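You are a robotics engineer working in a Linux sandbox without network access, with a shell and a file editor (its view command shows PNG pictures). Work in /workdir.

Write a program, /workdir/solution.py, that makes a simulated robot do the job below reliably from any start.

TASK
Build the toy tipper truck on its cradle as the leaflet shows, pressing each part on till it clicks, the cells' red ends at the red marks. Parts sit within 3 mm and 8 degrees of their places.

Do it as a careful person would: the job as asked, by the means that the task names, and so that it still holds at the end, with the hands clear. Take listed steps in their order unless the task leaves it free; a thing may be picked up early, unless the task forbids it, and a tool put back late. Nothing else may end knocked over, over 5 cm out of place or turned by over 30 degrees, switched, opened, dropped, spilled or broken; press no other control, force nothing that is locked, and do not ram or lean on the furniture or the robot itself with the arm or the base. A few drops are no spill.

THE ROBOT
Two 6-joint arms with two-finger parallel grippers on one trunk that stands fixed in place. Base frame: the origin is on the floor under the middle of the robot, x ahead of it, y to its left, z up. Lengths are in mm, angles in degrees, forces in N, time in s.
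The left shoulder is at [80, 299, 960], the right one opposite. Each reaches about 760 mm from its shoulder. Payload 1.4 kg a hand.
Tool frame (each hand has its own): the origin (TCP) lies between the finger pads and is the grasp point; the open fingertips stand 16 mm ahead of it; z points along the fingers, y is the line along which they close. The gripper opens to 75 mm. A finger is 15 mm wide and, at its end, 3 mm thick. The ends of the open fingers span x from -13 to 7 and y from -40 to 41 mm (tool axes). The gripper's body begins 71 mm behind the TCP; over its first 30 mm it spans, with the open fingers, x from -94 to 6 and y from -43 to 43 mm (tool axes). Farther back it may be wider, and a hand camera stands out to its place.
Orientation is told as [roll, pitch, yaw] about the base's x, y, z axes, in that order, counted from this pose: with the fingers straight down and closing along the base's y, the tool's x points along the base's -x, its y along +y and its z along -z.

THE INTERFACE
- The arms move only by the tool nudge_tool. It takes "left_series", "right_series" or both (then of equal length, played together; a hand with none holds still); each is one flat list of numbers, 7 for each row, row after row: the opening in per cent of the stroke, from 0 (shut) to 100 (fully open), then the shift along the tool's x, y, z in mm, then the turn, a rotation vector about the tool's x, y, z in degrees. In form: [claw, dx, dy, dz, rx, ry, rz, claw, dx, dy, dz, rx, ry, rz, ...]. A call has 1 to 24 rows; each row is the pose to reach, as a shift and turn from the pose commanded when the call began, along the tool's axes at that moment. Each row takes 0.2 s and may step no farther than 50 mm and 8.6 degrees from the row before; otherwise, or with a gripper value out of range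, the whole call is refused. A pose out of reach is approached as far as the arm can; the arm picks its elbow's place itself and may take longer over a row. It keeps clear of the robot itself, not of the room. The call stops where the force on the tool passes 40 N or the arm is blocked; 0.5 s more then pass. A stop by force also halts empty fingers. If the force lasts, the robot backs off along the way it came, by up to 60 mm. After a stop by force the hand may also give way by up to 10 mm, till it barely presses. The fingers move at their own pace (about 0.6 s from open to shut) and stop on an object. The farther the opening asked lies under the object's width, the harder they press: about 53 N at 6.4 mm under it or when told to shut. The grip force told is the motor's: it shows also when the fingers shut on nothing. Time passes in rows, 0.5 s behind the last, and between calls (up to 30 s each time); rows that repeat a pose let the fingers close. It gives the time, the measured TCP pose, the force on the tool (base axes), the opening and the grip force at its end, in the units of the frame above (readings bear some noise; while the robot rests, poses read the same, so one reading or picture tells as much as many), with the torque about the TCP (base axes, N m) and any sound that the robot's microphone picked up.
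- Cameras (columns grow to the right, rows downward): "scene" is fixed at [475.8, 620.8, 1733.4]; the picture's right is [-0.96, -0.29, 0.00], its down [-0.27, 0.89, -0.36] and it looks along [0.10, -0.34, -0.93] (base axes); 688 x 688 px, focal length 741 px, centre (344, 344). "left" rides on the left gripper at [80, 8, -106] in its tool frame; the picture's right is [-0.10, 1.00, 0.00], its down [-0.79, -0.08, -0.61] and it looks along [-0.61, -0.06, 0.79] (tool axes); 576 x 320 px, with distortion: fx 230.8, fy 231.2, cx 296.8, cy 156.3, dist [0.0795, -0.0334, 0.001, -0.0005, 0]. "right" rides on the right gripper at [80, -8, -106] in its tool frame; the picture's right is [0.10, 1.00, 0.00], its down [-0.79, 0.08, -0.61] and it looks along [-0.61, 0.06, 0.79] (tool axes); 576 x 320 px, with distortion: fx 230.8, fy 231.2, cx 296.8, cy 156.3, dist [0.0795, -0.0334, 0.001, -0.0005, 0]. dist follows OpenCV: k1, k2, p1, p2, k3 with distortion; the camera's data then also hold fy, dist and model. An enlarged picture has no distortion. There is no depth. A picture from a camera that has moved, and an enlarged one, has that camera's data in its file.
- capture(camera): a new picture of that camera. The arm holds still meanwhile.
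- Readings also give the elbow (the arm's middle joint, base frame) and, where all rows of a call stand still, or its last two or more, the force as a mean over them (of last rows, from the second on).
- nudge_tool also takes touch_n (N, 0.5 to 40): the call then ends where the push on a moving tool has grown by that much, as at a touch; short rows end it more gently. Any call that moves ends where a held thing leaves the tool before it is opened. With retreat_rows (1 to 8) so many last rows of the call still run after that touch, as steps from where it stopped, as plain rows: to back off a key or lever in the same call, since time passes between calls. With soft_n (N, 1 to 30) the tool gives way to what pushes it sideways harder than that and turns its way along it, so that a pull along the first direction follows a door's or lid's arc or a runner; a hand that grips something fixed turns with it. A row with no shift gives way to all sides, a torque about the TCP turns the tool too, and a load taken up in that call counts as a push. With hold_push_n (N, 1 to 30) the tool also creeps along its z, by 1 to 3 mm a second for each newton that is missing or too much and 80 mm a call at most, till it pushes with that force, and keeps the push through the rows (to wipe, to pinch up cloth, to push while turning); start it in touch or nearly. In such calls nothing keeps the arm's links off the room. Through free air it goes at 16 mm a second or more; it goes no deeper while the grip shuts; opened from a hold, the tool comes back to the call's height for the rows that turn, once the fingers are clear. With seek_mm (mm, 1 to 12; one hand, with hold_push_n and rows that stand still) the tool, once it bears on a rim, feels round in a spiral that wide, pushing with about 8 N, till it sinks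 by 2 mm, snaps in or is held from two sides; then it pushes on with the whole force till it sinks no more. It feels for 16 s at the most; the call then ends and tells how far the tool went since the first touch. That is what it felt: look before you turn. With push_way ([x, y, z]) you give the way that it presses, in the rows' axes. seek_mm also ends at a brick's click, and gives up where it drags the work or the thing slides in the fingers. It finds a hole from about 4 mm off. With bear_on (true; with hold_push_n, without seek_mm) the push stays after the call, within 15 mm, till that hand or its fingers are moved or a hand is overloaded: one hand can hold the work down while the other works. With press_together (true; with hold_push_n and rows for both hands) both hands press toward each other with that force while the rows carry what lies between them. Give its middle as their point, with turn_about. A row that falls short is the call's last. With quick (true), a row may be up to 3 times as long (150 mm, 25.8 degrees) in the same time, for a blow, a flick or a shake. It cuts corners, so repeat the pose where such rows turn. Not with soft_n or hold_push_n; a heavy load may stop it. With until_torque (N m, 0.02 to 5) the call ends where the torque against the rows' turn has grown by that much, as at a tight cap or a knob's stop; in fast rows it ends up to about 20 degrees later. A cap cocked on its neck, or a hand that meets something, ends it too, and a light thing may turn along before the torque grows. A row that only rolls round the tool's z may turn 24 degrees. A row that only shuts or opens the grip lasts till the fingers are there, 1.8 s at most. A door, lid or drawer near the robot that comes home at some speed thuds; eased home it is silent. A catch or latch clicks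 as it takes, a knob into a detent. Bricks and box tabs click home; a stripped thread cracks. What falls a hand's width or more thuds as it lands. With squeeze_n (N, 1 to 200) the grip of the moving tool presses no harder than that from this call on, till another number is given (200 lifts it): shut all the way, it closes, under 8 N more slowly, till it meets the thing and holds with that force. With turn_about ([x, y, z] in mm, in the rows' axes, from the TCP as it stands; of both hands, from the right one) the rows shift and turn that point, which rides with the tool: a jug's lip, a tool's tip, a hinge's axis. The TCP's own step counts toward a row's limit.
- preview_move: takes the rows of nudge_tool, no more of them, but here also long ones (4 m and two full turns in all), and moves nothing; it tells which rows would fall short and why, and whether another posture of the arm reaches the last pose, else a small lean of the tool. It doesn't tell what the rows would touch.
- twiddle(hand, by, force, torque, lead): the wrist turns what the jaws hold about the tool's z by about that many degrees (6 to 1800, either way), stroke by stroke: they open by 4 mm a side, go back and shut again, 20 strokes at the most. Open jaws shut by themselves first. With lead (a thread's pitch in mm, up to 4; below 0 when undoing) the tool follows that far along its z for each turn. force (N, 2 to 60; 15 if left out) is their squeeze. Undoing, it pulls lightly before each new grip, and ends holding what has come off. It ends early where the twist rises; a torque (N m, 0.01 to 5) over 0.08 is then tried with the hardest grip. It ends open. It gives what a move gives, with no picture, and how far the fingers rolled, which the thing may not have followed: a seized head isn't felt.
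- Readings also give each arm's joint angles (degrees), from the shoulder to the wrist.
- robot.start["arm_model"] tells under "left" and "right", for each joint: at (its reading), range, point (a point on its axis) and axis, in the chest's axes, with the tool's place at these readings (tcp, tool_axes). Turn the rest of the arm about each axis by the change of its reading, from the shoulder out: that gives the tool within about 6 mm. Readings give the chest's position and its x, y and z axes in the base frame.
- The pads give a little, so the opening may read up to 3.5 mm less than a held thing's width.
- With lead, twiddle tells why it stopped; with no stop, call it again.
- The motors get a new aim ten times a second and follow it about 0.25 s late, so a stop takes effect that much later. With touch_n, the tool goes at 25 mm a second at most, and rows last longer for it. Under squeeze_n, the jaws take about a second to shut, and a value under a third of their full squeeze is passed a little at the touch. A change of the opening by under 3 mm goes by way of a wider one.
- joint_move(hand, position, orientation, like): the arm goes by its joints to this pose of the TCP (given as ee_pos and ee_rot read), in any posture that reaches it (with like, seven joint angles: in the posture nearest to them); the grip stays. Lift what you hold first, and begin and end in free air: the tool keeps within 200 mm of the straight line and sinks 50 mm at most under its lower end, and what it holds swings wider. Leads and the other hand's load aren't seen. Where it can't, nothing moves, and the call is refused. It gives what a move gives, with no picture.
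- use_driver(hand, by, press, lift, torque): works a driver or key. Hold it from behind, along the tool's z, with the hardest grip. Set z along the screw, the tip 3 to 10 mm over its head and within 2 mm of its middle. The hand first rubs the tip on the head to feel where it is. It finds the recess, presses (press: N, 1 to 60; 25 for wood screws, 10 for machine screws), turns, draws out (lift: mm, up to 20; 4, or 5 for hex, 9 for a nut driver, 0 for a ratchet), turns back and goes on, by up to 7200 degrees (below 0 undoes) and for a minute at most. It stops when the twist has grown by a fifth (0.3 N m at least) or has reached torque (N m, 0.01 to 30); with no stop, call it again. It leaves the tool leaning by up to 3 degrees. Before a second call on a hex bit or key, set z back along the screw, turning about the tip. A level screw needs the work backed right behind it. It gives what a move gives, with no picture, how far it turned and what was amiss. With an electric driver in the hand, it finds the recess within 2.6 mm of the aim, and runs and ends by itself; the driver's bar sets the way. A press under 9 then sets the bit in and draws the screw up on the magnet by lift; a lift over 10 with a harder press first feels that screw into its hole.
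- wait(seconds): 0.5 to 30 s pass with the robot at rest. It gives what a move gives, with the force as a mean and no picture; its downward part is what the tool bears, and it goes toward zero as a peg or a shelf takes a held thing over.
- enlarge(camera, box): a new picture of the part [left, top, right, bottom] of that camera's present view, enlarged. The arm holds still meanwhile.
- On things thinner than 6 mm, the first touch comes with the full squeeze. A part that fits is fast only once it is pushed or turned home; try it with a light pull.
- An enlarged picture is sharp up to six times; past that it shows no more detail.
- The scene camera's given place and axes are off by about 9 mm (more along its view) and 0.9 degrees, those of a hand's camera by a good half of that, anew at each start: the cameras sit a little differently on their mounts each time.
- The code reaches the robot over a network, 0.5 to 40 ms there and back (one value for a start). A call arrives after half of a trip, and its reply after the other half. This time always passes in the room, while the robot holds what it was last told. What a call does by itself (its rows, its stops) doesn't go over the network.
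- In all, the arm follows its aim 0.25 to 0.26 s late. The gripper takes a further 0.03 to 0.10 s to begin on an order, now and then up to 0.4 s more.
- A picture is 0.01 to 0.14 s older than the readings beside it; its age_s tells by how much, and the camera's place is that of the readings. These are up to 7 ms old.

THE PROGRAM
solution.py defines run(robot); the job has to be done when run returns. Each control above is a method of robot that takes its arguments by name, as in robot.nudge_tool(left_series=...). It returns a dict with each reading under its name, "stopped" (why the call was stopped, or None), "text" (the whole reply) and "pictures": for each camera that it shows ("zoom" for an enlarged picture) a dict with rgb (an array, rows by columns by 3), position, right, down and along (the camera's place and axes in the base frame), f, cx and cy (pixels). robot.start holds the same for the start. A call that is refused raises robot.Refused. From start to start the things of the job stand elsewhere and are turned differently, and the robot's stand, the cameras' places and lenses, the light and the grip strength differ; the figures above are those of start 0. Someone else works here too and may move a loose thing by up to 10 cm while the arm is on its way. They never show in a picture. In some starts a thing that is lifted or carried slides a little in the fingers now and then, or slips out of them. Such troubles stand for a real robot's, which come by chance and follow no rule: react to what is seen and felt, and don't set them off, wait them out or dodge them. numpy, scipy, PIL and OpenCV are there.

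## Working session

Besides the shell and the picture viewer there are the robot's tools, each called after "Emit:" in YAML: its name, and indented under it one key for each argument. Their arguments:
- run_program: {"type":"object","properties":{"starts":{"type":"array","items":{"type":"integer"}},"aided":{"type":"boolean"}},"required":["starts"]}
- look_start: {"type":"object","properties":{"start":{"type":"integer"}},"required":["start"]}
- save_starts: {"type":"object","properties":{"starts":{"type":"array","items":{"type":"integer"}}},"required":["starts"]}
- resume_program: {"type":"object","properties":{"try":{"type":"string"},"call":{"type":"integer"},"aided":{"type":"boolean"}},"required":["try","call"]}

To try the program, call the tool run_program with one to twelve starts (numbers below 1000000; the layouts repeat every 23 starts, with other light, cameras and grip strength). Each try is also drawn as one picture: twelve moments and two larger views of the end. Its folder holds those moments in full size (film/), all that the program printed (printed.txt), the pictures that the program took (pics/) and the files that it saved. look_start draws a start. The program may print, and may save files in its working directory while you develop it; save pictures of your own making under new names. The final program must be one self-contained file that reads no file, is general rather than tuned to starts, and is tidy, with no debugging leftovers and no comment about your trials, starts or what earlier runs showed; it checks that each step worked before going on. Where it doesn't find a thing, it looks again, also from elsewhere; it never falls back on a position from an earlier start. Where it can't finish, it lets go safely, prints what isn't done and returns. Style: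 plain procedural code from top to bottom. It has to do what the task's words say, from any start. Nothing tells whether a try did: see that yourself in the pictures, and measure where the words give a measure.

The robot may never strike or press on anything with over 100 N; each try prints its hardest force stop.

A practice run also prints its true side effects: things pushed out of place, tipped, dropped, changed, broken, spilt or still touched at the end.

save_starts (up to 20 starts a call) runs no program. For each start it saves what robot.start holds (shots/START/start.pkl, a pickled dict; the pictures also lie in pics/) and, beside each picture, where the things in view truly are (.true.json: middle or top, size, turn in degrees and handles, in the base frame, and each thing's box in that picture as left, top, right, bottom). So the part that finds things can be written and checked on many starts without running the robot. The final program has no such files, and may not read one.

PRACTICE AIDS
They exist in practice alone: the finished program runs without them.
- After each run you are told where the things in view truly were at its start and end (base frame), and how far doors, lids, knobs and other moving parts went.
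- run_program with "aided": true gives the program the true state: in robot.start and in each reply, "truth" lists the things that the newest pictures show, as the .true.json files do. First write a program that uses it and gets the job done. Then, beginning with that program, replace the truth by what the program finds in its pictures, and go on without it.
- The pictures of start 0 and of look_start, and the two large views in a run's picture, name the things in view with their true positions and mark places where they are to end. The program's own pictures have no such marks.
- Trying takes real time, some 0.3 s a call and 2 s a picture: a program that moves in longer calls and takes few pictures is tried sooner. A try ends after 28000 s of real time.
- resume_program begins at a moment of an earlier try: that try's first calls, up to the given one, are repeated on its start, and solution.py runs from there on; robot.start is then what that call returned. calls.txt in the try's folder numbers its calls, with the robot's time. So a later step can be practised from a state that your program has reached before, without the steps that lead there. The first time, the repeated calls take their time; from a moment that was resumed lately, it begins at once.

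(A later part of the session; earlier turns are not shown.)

```bash
cd /workdir; cat src/8_job.py src/9_run.py
```

```text
# ---------------------------------------------------------------- handling the parts

TRIES = 48
SEATED = 40  # the height of the chassis in the cradle
BAD_MARK = -2.5
FORCES = (3, 6, 10, 14)
ASIDE = np.array([(0, 0), (1.3, 0), (-1.3, 0), (2.6, 0), (0, 1.2), (0, -1.2), (-2.6, 0)])


def seat(on, place, depth, angle=0, spin=0, way=DOWN, tight=0, most=10, entry=((np.eye(4), (0, 0, 0)),), demerit=0):
    """depth: how far the part goes in along its way; tight: how much of that it goes only when pressed;
    most: the greatest force; entry: the offsets from the seat that the part passes, and the forces there."""
    return SimpleNamespace(on=on, place=place, depth=depth, turned=turn(y=spin, z=angle), way=np.array(way, float),
                           tight=tight, most=most, entry=entry, demerit=demerit + abs(spin) / 12 * (abs(spin) > 10))


def seats_for(job, thing):
    """The free seats for a part, as the leaflet shows them. A wheel keeps to the side that it stood ready for,
    and the seats of a side are filled in such an order that no wheel hides the hardest one."""
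    name, on = thing.name, {part.name: part for part in truck(job)}
    chassis = on.get("chassis")
    low_end_first = [(shift(-3, 0, 4) @ turn(y=8), (0, 0, -1)), (shift(1, 0, 3) @ turn(y=8), (2, 0, -2)),
                     (shift(1, 0, 3) @ turn(y=8), (5, 0, -2)), (np.eye(4), (4, 0, -3))]
    a_little_high = [(shift(z=0.4), (0, 0, 0))]  # the truck gives way upward, but not downward
    a_little_ahead = [(shift(0.7), (0, 0, 0))]
    leaning_in = [(shift(z=3.5) @ turn(x=8), (0, 0, 0))]  # within easier reach; the part drops level once let go
    seats = dict(
        chassis=[seat(on["cradle"], (0, 0, SEATED), 7, most=6)],
        axle=[seat(chassis, (60, 0, 3), 10, angle, most=6, entry=a_little_ahead) for angle in (0, 180)],
        gearbox=[seat(chassis, (-62, 0, 3), 10), seat(chassis, (-62, 0, 3), 10, most=3, entry=leaning_in, demerit=2.3)],
        cell=[seat(chassis, (10.5, y, 16), 7, angle, most=14, entry=low_end_first)
              for y, angle in ((-10.6, 0), (10.6, 180))],
        cover=[seat(chassis, (10.5, 0, 7), 10, angle, entry=a_little_ahead) for angle in (0, 180)],
        wheel=[seat(chassis, (x, -37, 10), 10, 0, spin, (0, 1, 0), tight=8, most=14, entry=a_little_high)
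               for x in (60, -62) for spin in (0, 14, 24)]
        + [seat(chassis, (x, 37, 10), 10, 180, spin, (0, -1, 0), tight=8, most=10, entry=a_little_high)
           for x in (-62, 60) for spin in (0, -2, -4, -10, -20)],
        cab=[seat(chassis, (66, 0, 18), 7)],
        bed=[seat(chassis, (-30, 0, 28), 7)],
        beacon=[seat(on.get("cab"), (-5, 0, 50), 6, bearing(job, np.zeros(3)), most=6)])[name]
    seats = [s for s in seats if all(length((seat_pose(s) - t.pose)[:3, 3]) > 5 for t in truck(job) if t.name == name)]
    if name != "wheel":
        return seats
    seats = [s for s in seats if s.place == next(other.place for other in seats if other.way @ s.way > 0)]
    ready = thing.home if thing.taken else thing.pose
    return [s for s in seats if ready is not None and s.way @ ready[:3, 1] > 0] or seats


def seat_under(thing, seats):
    """The seat that a part lies in, but for the last push."""
    for seat in seats:
        off = gap(seat_pose(seat), thing.pose)
        if thing.name in AXES:
            axis = AXES[thing.name]
            off[3:] = np.degrees(seat_pose(seat)[:3, axis] - thing.pose[:3, axis])
        along, angle = (2, 2.5) if thing.name == "chassis" else (max(seat.tight, 4.5), 9)
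        if length(np.cross(off[:3], seat.way)) < 2.5 and abs(off[:3] @ seat.way) < along and length(off[3:]) < angle:
            return seat
    return None


def find(job, thing):
    """The pose at which the hand's camera sees a loose thing. In the robot's plans the thing keeps its height,
    which is known better than the hand's. For what the truck hides, the scene camera's word is taken."""
    view = look(job, corners([thing], 14))
    lean = min(0.8 + 0.5 * np.degrees(length(turn(*lie_of(thing))[2, :3] - thing.pose[2, :3])), 4)
    yaw = 4 * (not on_end(thing.name, thing.pose))
    doubtful = lie_of(thing) == UPRIGHT and thing.name not in AXES and (thing.sought or not thing.taken)
    result, *turned = (locate(job, view, thing, (6, 6, 2.5, lean, lean, yaw), shift(*middle_of(thing)), pose)
                       for pose in (ways_round(thing.name, thing.pose) if doubtful else [thing.pose]))
    result = max([result] + [other for other in turned if other.share > result.share + 0.1], key=lambda r: r.share)
    if result.share * min(result.count / 50, 1) < (0.25 if thing.name in ("chassis", "gearbox") else 0.33):
        if (thing.sought or result.count < 15) and locate_hand(job, look(job, corners(truck(job)))):
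            return thing.pose
        thing.lost = True
        raise Trouble(f"the {thing.name} isn't where it was")
    seen = right_way_round(view, result.pose) if thing.name == "wheel" else result.pose
    thing.pose = shift(z=middle_of(thing)[2] - apply(seen, KINDS[thing.name].middle)[2]) @ seen
    return seen


def opening_for(job, thing, tool, width, spare):
    """An opening that is wider than a thing by so much, or by less where the fingers would lose their room."""
    def room(extra):
        return clearance(tool[None], hand_skin(job, width + extra), others(job, thing))[0]

    extra = 6
    while extra < spare and room(extra + 2) > np.clip(room(6) - 0.5, 1.5, 0.5 + extra / 4):
        extra += 2
    return min(width + extra, STROKE)


def grasp(job, thing, grip, width, squeeze):
    """Close the fingers on a thing. Gives False where it lies so far off that the grip has to be chosen anew."""
    planned = thing.pose @ grip
    height = corners([thing])[:, 2].max() - apply(planned, [6.5, 0, 16])[2]
    jaws(job, opening_for(job, thing, planned, width, 24 if width < 6 else 16))
    travel(job, raised(job, joints_for(job, planned), height + 22))
    goal = find(job, thing) @ grip
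    if abs(gap(goal, planned)).max() > 12:
        return False
    follow(job, line(job, shift(z=height + 14) @ goal, goal, job.joints, 6)[:1])
    allowed = 1.6 if thing.name == "beacon" else 2.6
    for _ in range(4):
        settle(job, goal, DOWN, 0.6 * allowed, 0.6 * allowed)
        planned, goal = goal, find(job, thing) @ grip
        if abs(gap(goal, planned)).max() > 12:
            raise Trouble(f"the {thing.name} was moved")
        if length(gap(goal, tool_pose(job))[:3]) < allowed:
            break
    jaws(job, 0, squeeze_n=squeeze)
    thing.sought = False
    if thing.name == "cover" and job.width > width + 2:  # it lies crosswise: it is nearly square
        thing.pose = ways_round(thing.name, thing.pose)[1]
    if not width - 4 < job.width < width + 2 or job.width < 0.6:
        raise Trouble(f"the fingers didn't close on the {thing.name}")
    if not thing.taken and length((thing.pose - thing.home)[:3, 3]) < 12:
        thing.home = thing.pose.copy()
    off = from_six(to_six(inv(tool_pose(job)) @ goal) * [1, 0, 1, 0, 1, 0])
    job.in_hand = off @ inv(grip if thing.name in AXES else squared(grip))
    job.held, job.held_width, thing.taken = thing, job.width, True
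    return True


def look_at_held(job):
    job.held.pose = tool_pose(job) @ job.in_hand
    locate_held(job, look(job, corners([job.held], 8)))


def rise(job):
    follow(job, [raised(job, job.joints, height) for height in (10, 20, 30, 40)])


def ease_off(job):
    send(job, [job.joints])


def let_go(job, way=DOWN):
    """Open the fingers and lift the hand away. From a wheel on its rod the hand first slides outward,
    since a finger that rubbed on the tyre would lift the truck."""
    thing, width = job.held, job.width
    ease_off(job)
    job.held = None
    jaws(job, opening_for(job, thing, thing.pose @ inv(job.in_hand), width, 14))
    if way[2] == 0:
        glide(job, shift(*-14 * (way + 0.3 * DOWN)) @ tool_pose(job))
        jaws(job, opening_for(job, thing, tool_pose(job), width, 24))
    rise(job)


def press(job, goal, lead, force):
    joints = joints_for(job, goal, job.joints)
    send(job, [joints + lead + push_lead(job, joints, np.array(force, float))], touching=True)


def go_in(job, start, goal, lead):
    send(job, line(job, start, goal, job.joints, 4) + lead, touching=True)


def lower_to(job, place):
    """Set the held thing down at a place that lies under it."""
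    goal = place @ inv(job.in_hand)
    lead = settle(job, shift(z=9) @ goal, DOWN, 1.2, 3.5)
    go_in(job, shift(z=9) @ goal, goal, lead)
    press(job, goal, lead, 2 * DOWN)
    job.held.pose = place.copy()
    let_go(job)


def set_down(job, seats, lie):
    """Put the held thing down in a lie, at a free place from which it can be taken on."""
    place = staging(job, job.held, seats, lie, *present_grip(job))[1][0]
    approach(job, place @ inv(job.in_hand), -27 * DOWN)
    with suppress(Trouble):
        look_at_held(job)
    lower_to(job, place)


def draw_near(job):
    """Slide the held thing over the table toward the arm."""
    toward = (shoulder(job) - job.held.pose[:3, 3]) * [1, 1, 0]
    step = shift(*50 * toward / length(toward))
    job.held.pose = step @ job.held.pose
    glide(job, shift(z=1.5) @ step @ tool_pose(job))
    let_go(job)


def lift(job):
    """Lift the held thing. One that lies on the table is first drawn out from under what overhangs it."""
    points = np.vstack([hand_skin(job, job.width), apply(job.in_hand, KINDS[job.held.name].skin)])
    way = np.array([shift(z=height) for height in range(1, 48, 3)]) @ tool_pose(job)

    def room(step):
        return clearance(step @ way, points, others(job, job.held), 3, [LEAFLET]).min() - 0.03 * length(step[:3, 3])

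    if corners([job.held])[:, 2].min() < 3 and room(shift()) < 2:
        steps = [shift(*far * turn(z=angle)[:3, 0]) for far in (5, 10, 16, 24) for angle in range(0, 360, 45)]
        glide(job, max([shift()] + steps, key=room) @ way[1])
    follow(job, [raised(job, job.joints, 25)])


def take(job, thing, seats):
    """Pick a loose thing up. Gives the lie to set it down in, where it can't go to a seat in this grip."""
    grip, width, lie = choose_grip(job, thing, seats)
    by_the_tips = lie and out_of_reach(job, thing)
    rod = thing.name == "wheel" and seat_under(thing, seats)
    if grasp(job, thing, grip, width, 6 if by_the_tips else 15 if lie and thing.name == "beacon" else 50):
        if by_the_tips:
            return draw_near(job)
        if rod:
            withdraw(job, rod)
        lift(job)
        with suppress(Trouble):
            look_at_held(job)
    return lie


def present_grip(job):
    return inv(job.in_hand)[None], np.array([job.held_width])


def offer(job, seat, aside):
    """Bring the held part to just before its seat, by eye. Gives that tool pose and the lead that met it."""
    def before(distance):
        return shift(*aside - seat.way * (seat.depth + distance)) @ seat_pose(seat, seat.entry[0][0]) @ inv(job.in_hand)

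    if length(gap(before(5), tool_pose(job))[:3]) > 16:
        approach(job, before(5), -7 * seat.way - 9 * DOWN)
        locate_truck(job, look(job, corners(truck(job))))
    lead = None
    for allowed in (0, 1.1, 1.4, 1.8, 99):
        near = corners([job.held], 8)
        view = look(job, np.vstack([near, apply(seat_pose(seat) @ inv(job.held.pose), near)]))
        locate_held(job, view)
        locate_truck(job, view)
        if rate_seats(job, job.held, [seat], *present_grip(job))[0, 0] < BAD_MARK:
            raise Trouble(f"the {job.held.name} lies badly in the fingers")
        miss = gap(before(5), tool_pose(job))
        if length(np.cross(miss[:3], seat.way)) < allowed and length(miss[3:]) < 2 * allowed:
            break
        lead = settle(job, before(5), seat.way, 0.8, 3.5)
    return before(5), lead


def insert(job, seat, misses):
    """Put the held part in its seat. After misses it aims a little aside, mostly along the line of sight,
    where the eye judges worst. Gives the tool pose at which the part is home, and the lead of the commands."""
    sight = (seat_pose(seat) @ inv(job.in_hand) @ job.eye - seat_pose(seat))[:3, 3]
    across = np.cross(sight, seat.way) / length(np.cross(sight, seat.way))
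    aside = ASIDE[misses] @ np.array([np.cross(seat.way, across), across])
    start, lead = offer(job, seat, aside)
    goals = [shift(*aside) @ seat_pose(seat, offset) @ inv(job.in_hand) for offset, _ in seat.entry]
    if seat.tight:
        lead = settle(job, shift(*-seat.tight * seat.way) @ goals[0], seat.way, 0.9, 3, lead)
    else:
        go_in(job, start, goals[0], lead)
    for goal, (_, force) in zip(goals, seat.entry):
        if any(force):
            press(job, goal, lead, force)
    return goals[-1], lead


def press_home(job, seat, goal, lead):
    """Press the held part on, harder and harder, till it clicks or proves to bear on something else.
    A wheel is pressed only as long as the hand keeps in line with the rod, lest it lift or drag the truck."""
    lower = 0
    for force in FORCES:
        miss = gap(goal, tool_pose(job))[:3]
        left, astray = miss @ seat.way, length(np.cross(miss, seat.way))
        amiss = left > 2.5 or astray > 3.5 if seat.tight else left > seat.depth + 1
        if job.clicked or job.reply["stopped"] or force > seat.most or (force > 6 and amiss):
            break
        lower += 0.7 * min(miss[2], 0) * bool(seat.tight)
        press(job, shift(*[0, 0, lower] - seat.way * max(left - 1.5, 0)) @ goal, lead, force * (seat.way + 0.1 * DOWN))


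def how_far_out(job, seat):
    """How far the held part, as the picture shows it, stands off its seat."""
    view, hand = look(job, corners([job.held], 25)), shift(*tool_pose(job)[:3, 3])
    locate_held(job, view)
    seen = fit([(joined(truck(job)), block(job, view, truck(job)))], np.eye(4), (4, 4, 4, 1.2, 1.2, 1.2), hand)
    return length((job.held.pose - seen.pose @ release_pose(seat))[:3, 3])


def withdraw(job, seat):
    """Draw the held part straight back till it is clear of a seat."""
    out = (seat_pose(seat) - tool_pose(job) @ job.in_hand)[:3, 3] @ seat.way
    glide(job, shift(*-seat.way * (seat.depth + 8 - out)) @ tool_pose(job))
    jump(job, job.joints)


def put_in(job, seat, misses):
    """Try once to seat the held part. It stays in the hand if it has missed."""
    thing = job.held
    press_home(job, seat, *insert(job, seat, misses))
    if not job.clicked and how_far_out(job, seat) > (6 if seat.tight else 3):
        return withdraw(job, seat)
    thing.pose = release_pose(seat)
    let_go(job, seat.way)
    if not job.clicked:
        review(job, thing)


def poke(job, thing):
    """Press on the top of a part that lies in its seat, with the shut fingertips."""
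    top = dict(cab=(-15, 0, 50), bed=(0, 0, 9.4)).get(thing.name, (0, 0, KINDS[thing.name].high[2]))
    place = apply(thing.pose, top)
    tools = np.array([hand_pose(place, azimuth, tilt) for azimuth in range(90, 181, 30) for tilt in range(20, 60, 10)])
    marks = rate(job, None, shift(z=4) @ tools, np.zeros(len(tools)), 0, DOWN, max(FORCES))
    if marks.max() < BAD_MARK:
        raise Trouble(f"the fingers can't get at the {thing.name}")
    goal = tools[(marks - 3 * length(tools[:, :2, 2])).argmax()]
    jaws(job, 0)
    approach(job, goal, -24 * DOWN)
    lead = settle(job, shift(z=7) @ goal, DOWN, 1.5, 3.5)
    go_in(job, shift(z=7) @ goal, goal, lead)
    for force in FORCES:
        if not (job.clicked or job.reply["stopped"]):
            press(job, goal, lead, force * DOWN)
    ease_off(job)
    rise(job)


def squeeze_on(job, wheel, seat):
    """Press a wheel that sits on its rod home between the fingers, against the block that carries the rod.
    One finger goes down outside the wheel, the other between that block and the wall on the other side."""
    carrier = min((part for part in truck(job) if part.name in ("axle", "gearbox")),
                  key=lambda part: length((part.pose - wheel.pose)[:3, 3]))
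    inner, outer = 17.3, (carrier.pose - wheel.pose)[:3, 3] @ seat.way + 13
    opening = min(inner + outer, STROKE)
    poses, _, demerits = grips(carrier.name)
    tools = shift(*seat.way * (inner - opening / 2)) @ carrier.pose @ poses
    marks = rate(job, None, tools, np.full(len(tools), opening), 0)
    if marks.max() < BAD_MARK:
        raise Trouble("the fingers can't get at the wheel")
    goal = tools[(merit(marks) - demerits).argmax()]
    jaws(job, opening)
    approach(job, goal, -40 * DOWN)
    for height in (22, 0):
        locate_truck(job, look(job, corners(truck(job))))
        settle(job, shift(z=height) @ goal, DOWN, 1.2, 2)
    jaws(job, 0, squeeze_n=25)
    jaws(job, opening)
    rise(job)


def press_on(job, thing, seat):
    """Press home a part that lies in its seat."""
    return squeeze_on(job, thing, seat) if thing.name == "wheel" else poke(job, thing)


def review(job, thing):
    """See how a part lies that was let go on the truck."""
    jaws(job, STROKE)
    locate_truck(job, look(job, corners(truck(job) + [thing])))
    result = locate(job, look(job, corners([thing], 15)), thing, freedom(thing.name, 3, 3))
    thing.pose, thing.lost = result.pose, result.share < 0.25


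def recover(job, seats):
    """After trouble: free the hand and lift it, and trust less in what is known of it."""
    job.doubt[:6, :6] += 0.2 ** 2 * np.eye(6)
    if job.clicked or not job.held:
        job.held, job.opening = None, min(job.width + 10, STROKE)
        send(job, [job.joints])
    for seat in seats:
        if job.held and length((seat_pose(seat) - tool_pose(job) @ job.in_hand)[:3, 3]) < seat.depth + 2:
            with suppress(Trouble):
                withdraw(job, seat)
    rise(job)
    jump(job, job.joints)


def persist(job, step, *arguments):
    """Do a step that needs only a free hand, anew after trouble."""
    for _ in range(3):
        try:
            return step(job, *arguments)
        except (Trouble, job.robot.Refused) as trouble:
            print(trouble)
            with suppress(Trouble):
                recover(job, [])
    return step(job, *arguments)


def mount(job, thing):
    """Fit one part to the truck: step by step as it lies, with as many tries as it takes, within reason.
    It leaves off, with the hand free, where something seems amiss with the truck itself."""
    lie, misses, troubles, troubled, pokes = None, 0, 0, False, 0
    for _ in range(TRIES):
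        seats, amiss = seats_for(job, thing), job.popped or troubles > 2
        try:
            if troubled or (job.clicked and job.held):
                troubled = False
                recover(job, seats)
            elif job.clicked:
                thing.seat = min(seats, key=lambda seat: length((seat_pose(seat) - thing.pose)[:3, 3]))
                thing.pose, thing.lost, thing.fitted, job.clicked = seat_pose(thing.seat), False, True, False
            elif job.held:
                marks = rate_seats(job, thing, seats, *present_grip(job))[:, 0]
                if lie or amiss or marks.max() < BAD_MARK or misses >= len(ASIDE):
                    set_down(job, seats, lie or UPRIGHT)
                else:
                    put_in(job, seats[marks.argmax()], misses)
                    misses += 1
            elif amiss:
                return
            elif thing.lost:
                seek(job, thing, seats)
                if thing.lost:
                    break
            elif seat_under(thing, seats) and thing.name == "chassis":
                thing.fitted = True
            elif seat_under(thing, seats) and pokes < 2:
                pokes += 1
                press_on(job, thing, seat_under(thing, seats))
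                if not job.clicked:
                    review(job, thing)
            else:
                if seat_under(thing, seats) and thing.name == "axle":  # on its side it looks alike, but won't click
                    thing.pose = thing.pose @ shift(z=7) @ turn(y=90) @ shift(z=-7)
                misses, troubles, pokes = 0, 0, 0
                lie = take(job, thing, seats)
        except (Trouble, job.robot.Refused) as trouble:
            print(f"{thing.name}: {trouble}")
            troubles, troubled = troubles + 1, True
        if thing.fitted:
            return
    raise Trouble(f"the {thing.name} can't be {'found' if thing.lost else 'fitted'}")


# ---------------------------------------------------------------- checking the truck


def pose_askew(job):
    """The pose of the chassis, where the scene camera shows that the truck has come out of its cradle."""
    parts = truck(job)[1:]
    sights = [(joined(parts), block(job, look(job, corners(truck(job), 15), "scene"), parts))]
    kept, moved = (fit(sights, np.eye(4), spread, parts[0].pose)
                   for spread in ((1, 1, 0.5, 0.3, 0.3, 0.5), (4, 4, 3, 5, 1.5, 3)))
    far = length(apply(moved.pose - np.eye(4), corners(parts[:1]))).max() > 3.5
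    return moved.pose @ parts[0].pose if far and moved.share > max(kept.share + 0.1, 0.3) else None


def set_right(job):
    """See that the truck sits in its cradle. If it doesn't, take it by its topmost part and set it back."""
    for _ in range(4):
        if job.held:
            place_truck(job, shift(z=SEATED))
            lower_to(job, job.held.pose)
        step_aside(job)
        pose = pose_askew(job)
        if pose is None:
            return
        top = [part for part in truck(job) if part.name in ("chassis", "cover", "cab", "bed")][-1]
        poses, widths, demerits = grips(top.name)
        try:
            place_truck(job, pose)
            best = (merit(rate(job, top, top.pose @ poses, widths, 8)) - demerits).argmax()
            grasp(job, top, poses[best], widths[best], 50)
        finally:
            place_truck(job, shift(z=SEATED))
    raise Trouble("the truck doesn't sit in its cradle")


def find_loose(job):
    """An earlier part was heard to come off. One that is gone counts as lost; if none is,
    they are pressed in turn till one clicks."""
    view, parts = look(job, corners(truck(job), 15), "scene"), truck(job)[:1:-1]
    results = [locate(job, view, part, freedom(part.name, 1, 1)) for part in parts]
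    shares = [result.share if result.count > 60 else 1 for result in results]
    if min(shares, default=1) < 0.2:
        gone, parts = parts[np.argmin(shares)], []
        gone.fitted, gone.lost = False, True
    for part in parts:
        with suppress(Trouble):
            if not job.clicked:
                press_on(job, part, part.seat)
    job.popped = job.clicked = False
    step_aside(job)


# ---------------------------------------------------------------- the job


def make_job(robot):
    """All that is known of the arm, the cameras and the things, as it stands at the start."""
    job = SimpleNamespace(robot=robot, base=np.eye(4), errors=np.zeros(18), doubt=np.zeros((18, 18)), opening=STROKE,
                          held=None, clicked=False, popped=False, before=None, balance=dict(scene=1, left=1, right=1),
                          things=[new_thing(name) for name in ["cradle"] + PARTS])
    use_arm(job, "left")
    return job


def draw_back(job):
    for side, y in (("right", -250), ("left", 250)):
        take_readings(job, job.robot.joint_move(hand=side, position=[260, y, 1020], orientation=[0, 0, 0],
                                                like=job.robot.start[side + "_joint angles"]))
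    jump(job, job.joints)


def find_eye(job):
    for tilt in (40, 30, 50):
        hover(job, (20, -10, 150), 90, tilt)
        if calibrate_eye(job):
            return


def get_ready(job):
    """Take the hands out of the scene camera's way, find the things, and learn the hand's errors."""
    for step in (draw_back, find_cradle, step_aside, spot_lost, find_eye, find_hand):
        persist(job, step)
    if any(thing.lost for thing in job.things):
        persist(job, survey)
    job.things += [new_thing("holder", shift(*thing.pose[:2, 3])) for thing in others(job) if KINDS[thing.name].rest]


def build_truck(job):
    """Fit the parts in the leaflet's order, and check the truck after each."""
    def rank(thing):
        return PARTS.index(thing.name), not thing.taken, np.inf if thing.lost else thing.pose[:2, 3] @ [1, 0.7]

    for _ in range(len(PARTS) + 6):
        persist(job, set_right if truck(job)[1:] else step_aside)
        if job.popped:
            persist(job, find_loose)
        loose = [thing for thing in job.things if thing.name in PARTS and not thing.fitted]
        if not loose:
            return
        note_table(job, min(loose, key=rank))
        mount(job, min(loose, key=rank))


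def leave(job):
    """Put down what the hand still holds, and take the hand away."""
    if job.held and job.held.fitted:
        lower_to(job, job.held.pose)
    if job.held:
        seats = seats_for(job, job.held)
        recover(job, seats)
        if job.held:
            set_down(job, seats, lie_of(job.held))
    if truck(job):
        persist(job, step_aside)


def run(robot):
    job = make_job(robot)
    for steps in ((get_ready, build_truck), (leave,)):
        try:
            for step in steps:
                step(job)
        except (Trouble, robot.Refused) as trouble:
            print(trouble)
    left = [thing.name for thing in job.things if thing.name in PARTS and not thing.fitted]
    print("Not fitted: " + ", ".join(left) if left else "The truck is built.")
```

```bash
cd /workdir; cat src/0_head.py src/4_arm.py src/5_look.py
```

```text
"""Builds the toy tipper truck on its cradle, with the arm that is nearer to it.

Lengths are in mm and angles in degrees. Places are told in the cradle's frame: the origin lies on the
table under the cradle's middle, x points to the truck's front, y to the leaflet and z up.
"""
import re
from contextlib import suppress
from itertools import product
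from types import SimpleNamespace

import cv2
import numpy as np
from scipy.spatial import ConvexHull, cKDTree
from scipy.spatial.transform import Rotation

# ---------------------------------------------------------------- poses (4 x 4 matrices)


def shift(x=0.0, y=0.0, z=0.0):
    pose = np.eye(4)
    pose[:3, 3] = x, y, z
    return pose


def turn(x=0.0, y=0.0, z=0.0):
    pose = np.eye(4)
    pose[:3, :3] = Rotation.from_euler("xyz", [x, y, z], degrees=True).as_matrix()
    return pose


def from_axes(origin, *axes):
    pose = shift(*origin)
    pose[:3, :3] = Rotation.from_matrix(np.transpose(axes)).as_matrix()
    return pose


def from_six(six):
    """Pose from a shift and a rotation vector."""
    pose = shift(*six[:3])
    pose[:3, :3] = cv2.Rodrigues(np.radians(np.array(six[3:], float)))[0]
    return pose


def to_six(pose):
    return np.concatenate([pose[..., :3, 3], Rotation.from_matrix(pose[..., :3, :3]).as_rotvec(degrees=True)], -1)


def inv(pose):
    return np.linalg.inv(pose)


def apply(pose, points):
    places = pose[:3, 3] if pose.ndim == 2 else pose[:, None, :3, 3]
    return np.asarray(points, float) @ np.swapaxes(pose[..., :3, :3], -1, -2) + places


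def gap(goal, pose):
    """The shift and the turn that take a pose to a goal, along the axes that both are told in."""
    return np.concatenate([(goal - pose)[..., :3, 3], to_six(goal @ inv(pose))[..., 3:]], -1)


def heading(pose):
    return np.degrees(np.arctan2(pose[1, 0], pose[0, 0]))


def wrap(angle, period=360):
    return (angle + period / 2) % period - period / 2


def length(vector):
    return np.linalg.norm(vector, axis=-1)


# ---------------------------------------------------------------- the arm

JOINTS = [0, 1, 3, 4, 5, 6]
STIFFNESS = np.array([80, 80, 80, 10, 10, 10])  # N m for each radian
SLIDING = np.array([0.2, 0.95, 0.7, 0.55, 0.33, 0.3])  # how far friction holds a moving joint behind its command
STICKING = np.array([0.3, 1.2, 1.25, 0.9, 0.5, 0.45])  # and a resting one
STROKE = 75
BENT = 32  # with the elbow straighter than this, the arm moves coarsely and its readings mislead
DOWN = np.array([0.0, 0, -1])


class Trouble(Exception):
    """A step went otherwise than it should."""


def make_arm(start, side):
    model = start["arm_model"][side]
    chest = np.subtract(start[side + "_ee_pos"], model["tcp"])
    points, axes = np.array(model["point"])[JOINTS] + chest, np.array(model["axis"])[JOINTS]
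    axes /= length(axes)[:, None]
    twists = np.zeros((6, 4, 4))
    twists[:, :3, :3], twists[:, :3, 3] = np.cross(np.eye(3), axes[:, None]), np.cross(points, axes)
    return SimpleNamespace(points=points, axes=axes, twists=twists, at=np.array(model["at"])[JOINTS],
                           limits=np.array(model["range"])[JOINTS].T,
                           tool=from_axes(model["tcp"] + chest, *model["tool_axes"]))


def use_arm(job, side):
    """Work with this arm from now on. How its camera sits on the hand is taken from the start's readings."""
    job.side, job.arm = side, make_arm(job.robot.start, side)
    take_readings(job, job.robot.start)
    job.eye = inv(forward(job.arm, job.joints)[0]) @ make_view(job.robot.start["pictures"][side]).pose
    job.command = job.joints


def shoulder(job):
    return apply(job.base, job.arm.points[0])


def bearing(job, place):
    """The direction from the shoulder to a place."""
    x, y, _ = place - shoulder(job)
    return np.degrees(np.arctan2(y, x))


def forward(arm, joints):
    """Tool poses in the base frame for joint angles, and how the tool shifts and turns with each joint."""
    angles = np.radians(joints - arm.at)[..., None, None]
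    links = np.eye(4) + np.sin(angles) * arm.twists + (1 - np.cos(angles)) * (arm.twists @ arm.twists)
    for k in range(1, 6):
        links[..., k, :, :] = links[..., k - 1, :, :] @ links[..., k, :, :]
    poses = links[..., 5, :, :] @ arm.tool
    axes, points = ((links[..., :3, :3] @ v[..., None])[..., 0] for v in (arm.axes, arm.points))
    levers = poses[..., None, :3, 3] - points - links[..., :3, 3]
    return poses, np.swapaxes(np.concatenate([np.radians(np.cross(axes, levers)), axes], -1), -1, -2)


def solve(arm, goals, joints):
    """Joint angles for tool poses in the base frame, and how far they keep from the joints' ends."""
    weights = np.array([1, 1, 1, 3, 3, 3])
    joints = np.broadcast_to(joints, goals.shape[:-2] + (6,))
    for _ in range(22):
        poses, rates = forward(arm, joints)
        miss, rates = gap(goals, poses) * weights, rates * weights[:, None]
        if length(miss).max() < 0.01:
            break
        across = np.swapaxes(rates, -1, -2)
        step = np.linalg.solve(across @ rates + 0.02 * np.eye(6), across @ miss[..., None])[..., 0]
        joints = joints + step * np.minimum(1, 30 / abs(step).max(-1, keepdims=True).clip(1e-9))
        joints[..., 2], joints[..., 5] = joints[..., 2].clip(18), wrap(joints[..., 5])
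    room = np.minimum(joints - arm.limits[0] - [0, 0, 20, 0, 8, 0], arm.limits[1] - [0, 0, 0, 0, 8, 0] - joints)
    return joints, np.where(length(miss) < 0.1, room.min(-1), -99)


def tool_pose(job, joints=None, errors=None):
    """Where the tool truly is. errors: of the six joint readings, of the base's pose and of the tool's."""
    errors = job.errors if errors is None else errors
    read = forward(job.arm, (job.joints if joints is None else joints) + errors[:6])[0]
    return from_six(errors[6:12]) @ job.base @ read @ from_six(errors[12:])


def reach(job, goals, near=None):
    """The joint readings at which the tool truly has these poses, and the room left in the joints."""
    goals = inv(from_six(job.errors[6:12]) @ job.base) @ goals @ inv(from_six(job.errors[12:]))
    if near is None:
        near = np.tile([0.0, 40, 70, 40, 90, 0], goals.shape[:-2] + (1,))
        outward = goals[..., :3, 3] - 150 * goals[..., :3, 2] - job.arm.points[0]
        near[..., 0] = job.arm.axes[0, 2] * np.degrees(np.arctan2(outward[..., 1], outward[..., 0]))
    joints, room = solve(job.arm, goals, near)
    return joints - job.errors[:6], room


def straightest(job):
    """The least reading of the elbow at which the arm still moves finely."""
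    return BENT - min(job.errors[2], 0)


def joints_for(job, goal, near=None):
    joints, room = reach(job, goal, near)
    if room < -3.5:
        raise Trouble("the hand can't reach there")
    return joints


def take_readings(job, reply):
    told = {key[len(job.side) + 1:]: value for key, value in reply.items() if key.startswith(job.side + "_")}
    read = shift(*told["ee_pos"]) @ turn(*told["ee_rot"]) @ turn(y=180)
    joints = np.array(told["joint angles"])[JOINTS]
    job.joints = solve(job.arm, read, joints)[0] if abs(joints[2] - 14) > 8 else joints
    job.width, job.reply = told["width"], reply


def send(job, commands, touching=False, **options):
    """Play joint commands as rows, with more rows put in where the steps are long."""
    rows = []
    for last, command in zip([job.command] + list(commands), commands):
        step = to_six(inv(forward(job.arm, last)[0]) @ forward(job.arm, command)[0])
        count = int(max(length(step[:3]) / 35, length(step[3:]) / 6.5, abs(command - last).max() / 6)) + 1
        rows += list(np.linspace(last, command, count + 1)[1:].clip(job.arm.limits[0] + 1, job.arm.limits[1] - 1))
    for first in range(0, len(rows), 20):
        part = np.array(rows[first:first + 20])
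        steps = to_six(inv(forward(job.arm, job.command)[0]) @ forward(job.arm, part)[0])
        series = np.c_[np.full(len(part), np.clip(100 * job.opening / STROKE, 0, 100)), steps]
        take_readings(job, job.robot.nudge_tool(**{job.side + "_series": series.ravel().tolist()}, **options))
        job.command = part[-1]
        check_reply(job, touching)


def listen(job, reply):
    """Keep track of whether the part in work has clicked home, and of whether it or an earlier one came off."""
    for sound in re.findall(r"\b(snap|pop)\b", reply["text"]):
        job.popped = job.popped or (sound == "pop" and not job.clicked)
        job.clicked = sound == "snap"


def check_reply(job, touching=False):
    """A lost part is trouble, and so is a stop, unless the hand was meant to touch something."""
    listen(job, job.reply)
    if job.reply["stopped"]:
        job.command = job.joints
    if job.held and ("left the tool" in str(job.reply["stopped"]) or job.width < job.held_width / 3):
        thing, job.held = job.held, None
        thing.pose, thing.lost = tool_pose(job) @ job.in_hand, True
        raise Trouble(f"the {thing.name} left the fingers")
    if job.reply["stopped"] and not touching:
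        raise Trouble(job.reply["stopped"])


def jump(job, joints):
    """Go to joint angles through free air. Afterwards the commanded pose is known exactly."""
    pose = forward(job.arm, joints)[0] @ turn(y=180)
    angles = Rotation.from_matrix(pose[:3, :3]).as_euler("xyz", degrees=True)
    try:
        take_readings(job, job.robot.joint_move(hand=job.side, position=pose[:3, 3].tolist(),
                                                orientation=angles.tolist(), like=np.insert(joints, 2, 0).tolist()))
    except job.robot.Refused:
        return send(job, [joints])
    job.command = joints
    check_reply(job)


def leads(job, path):
    """How far the commands must run ahead of a path for the joints to follow it in spite of friction."""
    lead, result = (job.command - job.joints).clip(-STICKING, STICKING), []
    turned = job.joints
    for joints in path:
        moving = abs(joints - turned) > 0.04
        lead = np.where(moving, np.sign(joints - turned) * SLIDING, lead)
        turned = np.where(moving, joints, turned)
        result.append(lead)
    return np.array(result)


def follow(job, path, **options):
    send(job, path + leads(job, path), **options)


def line(job, start, goal, near, step):
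    """Joint angles along the straight way from one tool pose to another, as far as it lies within easy reach."""
    way = to_six(inv(start) @ goal)
    count = int(max(length(way[:3]), 4 * length(way[3:])) / step) + 1
    joints, room = reach(job, np.array([start @ from_six(way * (k + 1) / count) for k in range(count)]), near)
    if room[-1] < -3.5:
        raise Trouble("the hand can't reach there")
    return joints[(room >= -3.5) & (joints[:, 2] >= min(joints[-1, 2] - 2, straightest(job)))]


def glide(job, goal):
    follow(job, line(job, tool_pose(job), goal, job.joints, 10))


def settle(job, goal, way, across, along, lead=None):
    """Come to a pose along a way, anew and with a corrected lead till it is met that well across and along it.
    Joints that would stick take a run-up first. Gives the lead of the commands over the joints."""
    path = line(job, shift(*-way * [12, 12, 26]) @ goal, goal, job.joints, 7)
    motion = path[-1] - path[0]
    sense = np.where(abs(motion) > 0.1, np.sign(motion), 1)
    run_up = path[0] - sense * (2.4 * STICKING - abs(motion)).clip(0)
    lead = 0.8 * SLIDING * sense if lead is None else lead
    for gain, leeway in ((0.6, 1), (0.4, 1.2), (0.3, 1.4), (0.3, 1.8), (0.3, 2.2), (0, 1)):
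        send(job, np.vstack([path[0], run_up, run_up, path[0], path]) + lead)
        miss = gap(goal, tool_pose(job))[:3]
        if length(np.cross(miss, way)) < across * leeway and abs(miss @ way) < along * leeway:
            break
        lead = lead + gain * (path[-1] - job.joints).clip(-STICKING, STICKING)
    return lead


def jaws(job, opening, **options):
    job.opening = opening
    send(job, [job.command], **options)


def push_lead(job, joints, force):
    """How far the commands must run ahead of the soft joints for the tool to push with a force."""
    rates = np.degrees(forward(job.arm, joints)[1][:3]) / 1000
    return np.degrees(rates.T @ job.base[:3, :3].T @ force / STIFFNESS)


# ---------------------------------------------------------------- looking

BODY = box(-94, 8, -65, 65, -120, -60)


def joined(things):
    return shape([apply(thing.pose, solid) for thing in things for solid in KINDS[thing.name].form.solids])


def middle_of(thing):
    return apply(thing.pose, KINDS[thing.name].middle)


def truck(job):
    return [thing for thing in job.things if thing.fitted]


def hand_shape(width):
    return shape(finger_solids(width) + carriage_solids(width) + [BODY])


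def look(job, points, camera=None):
    """An enlarged picture (by the hand's camera, unless another is named) that takes in these points."""
    camera = camera or job.side
    lens, tool = job.robot.start["pictures"][camera], tool_pose(job)
    pose, least = (job.scene, 0.2) if camera == "scene" else (tool @ job.eye, 0.3)
    size = np.array(lens["rgb"].shape[1::-1])
    local = apply(inv(pose), points)
    pixels = ([lens["cx"], lens["cy"]] + 1.03 * lens["f"] * local[:, :2] / local[:, 2:].clip(20)).clip(0, size)
    half = size * np.clip(((np.ptp(pixels, axis=0) + 30) / size).max(), least, 1) / 2
    middle = ((pixels.min(0) + pixels.max(0)) / 2).clip(half, size - half)
    frame = np.r_[middle - half, middle + half].round().astype(int).tolist()
    reply = job.robot.enlarge(camera=camera, box=frame)
    listen(job, reply)
    view = make_view(reply["pictures"]["zoom"], job.balance[camera])
    view.pose = pose
    if job.held:
        job.held.pose = tool @ job.in_hand
    view.hand = (hand_shape(job.width), tool)
    return block(job, view, [])


def block(job, view, leave_out):
    """The view with the hand and all things but these as what may hide something."""
    view.blockers = [view.hand] + [(KINDS[thing.name].form, thing.pose) for thing in others(job, *leave_out)]
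    return view


def others(job, *things):
    return [thing for thing in job.things if not thing.lost and all(thing is not t for t in things)]


def calibrate_eye(job):
    """Find how the camera sits on the hand from how the fingers show in it."""
    sights = []
    for opening in (STROKE, 45, 22):
        jaws(job, opening)
        view = look(job, apply(tool_pose(job), box(-10, 10, -opening / 2 - 8, opening / 2 + 8, -25, 22)))
        view.pose, view.blockers = job.eye, []
        sights.append((shape(finger_solids(job.width)), view))
    result = fit(sights, np.eye(4), (7, 5, 7, 0.4, 0.4, 0.4))
    if result.share > 0.3:
        job.eye = inv(result.pose) @ job.eye
    return result.share > 0.3


def first_doubt(job):
    """The covariance of the arm's errors before any look. Those of the joints turn the hand by some degrees,
    but leave the fingertips nearly in place."""
    spread = np.diag([1.2, 2.2, 2.2, 2.8, 2, 3, 15, 15, 18, 0.3, 0.3, 1.2, 2, 2, 2, 0.5, 0.5, 0.5])
    spread[6:9, :6] = -job.base[:3, :3] @ forward(job.arm, job.joints)[1][:3] @ spread[:6, :6]
    return spread @ spread.T


def locate_hand(job, view):
    """Correct the arm's errors by how the cradle and the truck show in a view (a Kalman step).
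    Where they don't show well within the expected spread, a wider one is tried."""
    tool = tool_pose(job)
    job.doubt += np.diag(np.r_[np.full(6, 0.1), np.zeros(12)] ** 2)
    rates = np.transpose([gap(tool, tool_pose(job, errors=job.errors + 0.01 * e)) / 0.01 for e in np.eye(18)])
    spread = np.linalg.cholesky(rates @ job.doubt @ rates.T)
    sights, pivot = [(joined(truck(job)), block(job, view, truck(job)))], shift(*tool[:3, 3])
    result, scale = fit(sights, np.eye(4), spread, pivot), 1
    if result.share < 0.42:
        wider = fit(sights, np.eye(4), 3 * spread, pivot)
        result, scale = (wider, 3) if wider.share > max(result.share + 0.08, 0.3) else (result, 1)
    if result.share < 0.22:
        return False
    gain = job.doubt @ rates.T @ inv(spread).T
    job.errors = job.errors + scale * gain @ result.state
    job.doubt -= gain @ (np.eye(6) - scale ** 2 * inv(result.information)) @ gain.T
    view.pose, view.hand = tool_pose(job) @ job.eye, (view.hand[0], tool_pose(job))
    if job.held:
        job.held.pose[:] = tool_pose(job) @ job.in_hand
    return True


def corners(things, margin=0):
    """The corners of boxes round things."""
    return np.vstack([apply(t.pose, box(*np.c_[KINDS[t.name].low - margin, KINDS[t.name].high + margin].ravel()))
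                      for t in things])


def place_truck(job, pose):
    """Take the chassis to have this pose, with the fitted parts in their seats."""
    for part in truck(job)[1:]:
        part.pose, part.lost = pose if part.name == "chassis" else seat_pose(part.seat), False


def locate_truck(job, view):
    """Correct the arm's errors, and follow the truck through the play that it has in the cradle."""
    if not locate_hand(job, view):
        raise Trouble("the truck doesn't show as it should")
    parts = truck(job)[1:]
    if parts:
        result = fit([(joined(parts), block(job, view, parts))], np.eye(4), (0.5, 0.5, 0, 0, 0, 0.3), parts[0].pose)
        if result.share < 0.18 and result.count > 200:
            raise Trouble("the truck isn't in its place")
        place_truck(job, result.pose @ parts[0].pose)


def locate(job, view, thing, spread, pivot=None, pose=None):
    view = block(job, without_seams(view) if thing.name == "bed" else view, [thing])
    return fit([(KINDS[thing.name].form, view)], thing.pose if pose is None else pose, spread, pivot)


def locate_held(job, view):
    """Find how the held thing lies between the fingers, unless the truck hides it. It may have slid or turned."""
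    if len(visible_edges(KINDS[job.held.name].form, job.held.pose, block(job, view, [job.held]))[0]) < 35:
        return
    pads = tool_pose(job) @ shift(z=8)
    askew = 10 if job.held.name == "beacon" else 1.5
    kept, slid = (locate(job, view, job.held, spread, pads)
                  for spread in ((0.6, 0.4, 0.6, 0.5, 0.8, 0.5), (4, 0.8, 4, askew, 9, askew)))
    result = slid if slid.share > kept.share + 0.08 else kept
    if result.share < 0.22:
        result = locate(job, view, job.held, (8, 1, 8, askew, 20, askew), pads)
    if result.share < 0.22:
        raise Trouble(f"the {job.held.name} doesn't show in the fingers")
    job.held.pose[:] = result.pose
    job.in_hand = inv(tool_pose(job)) @ result.pose


def right_way_round(view, pose):
    """A wheel's pose, turned round if need be: its hole is darker than the face round it, its hub is lighter.
    One that hangs level at the height of the rods sits on a rod, with its hole inward."""
    if abs(pose[2, 3] - 50) < 8 and abs(pose[2, 1]) < 0.3:
        return pose if pose[1, 1] * pose[1, 3] < 0 else pose @ turn(z=180)
    side = np.sign(apply(inv(pose), view.pose[:3, 3])[1])
    if not len(in_sight(view, apply(pose, [(0, 8 * side, 0)]), view.blockers)):
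        return pose
    rings = (round_bar(1, (0, 0), *((8 * side, r) for r in radii)) for radii in ((0, 0.6, 1.2), (5, 7, 9, 10.5)))
    middle, face = (np.percentile(view.rgb[cells_of(view, project(view, apply(pose, ring)))][:, :2].mean(1), 15)
                    for ring in rings)
    return pose if (middle < 0.95 * face) == (side > 0) else pose @ turn(z=180)
```

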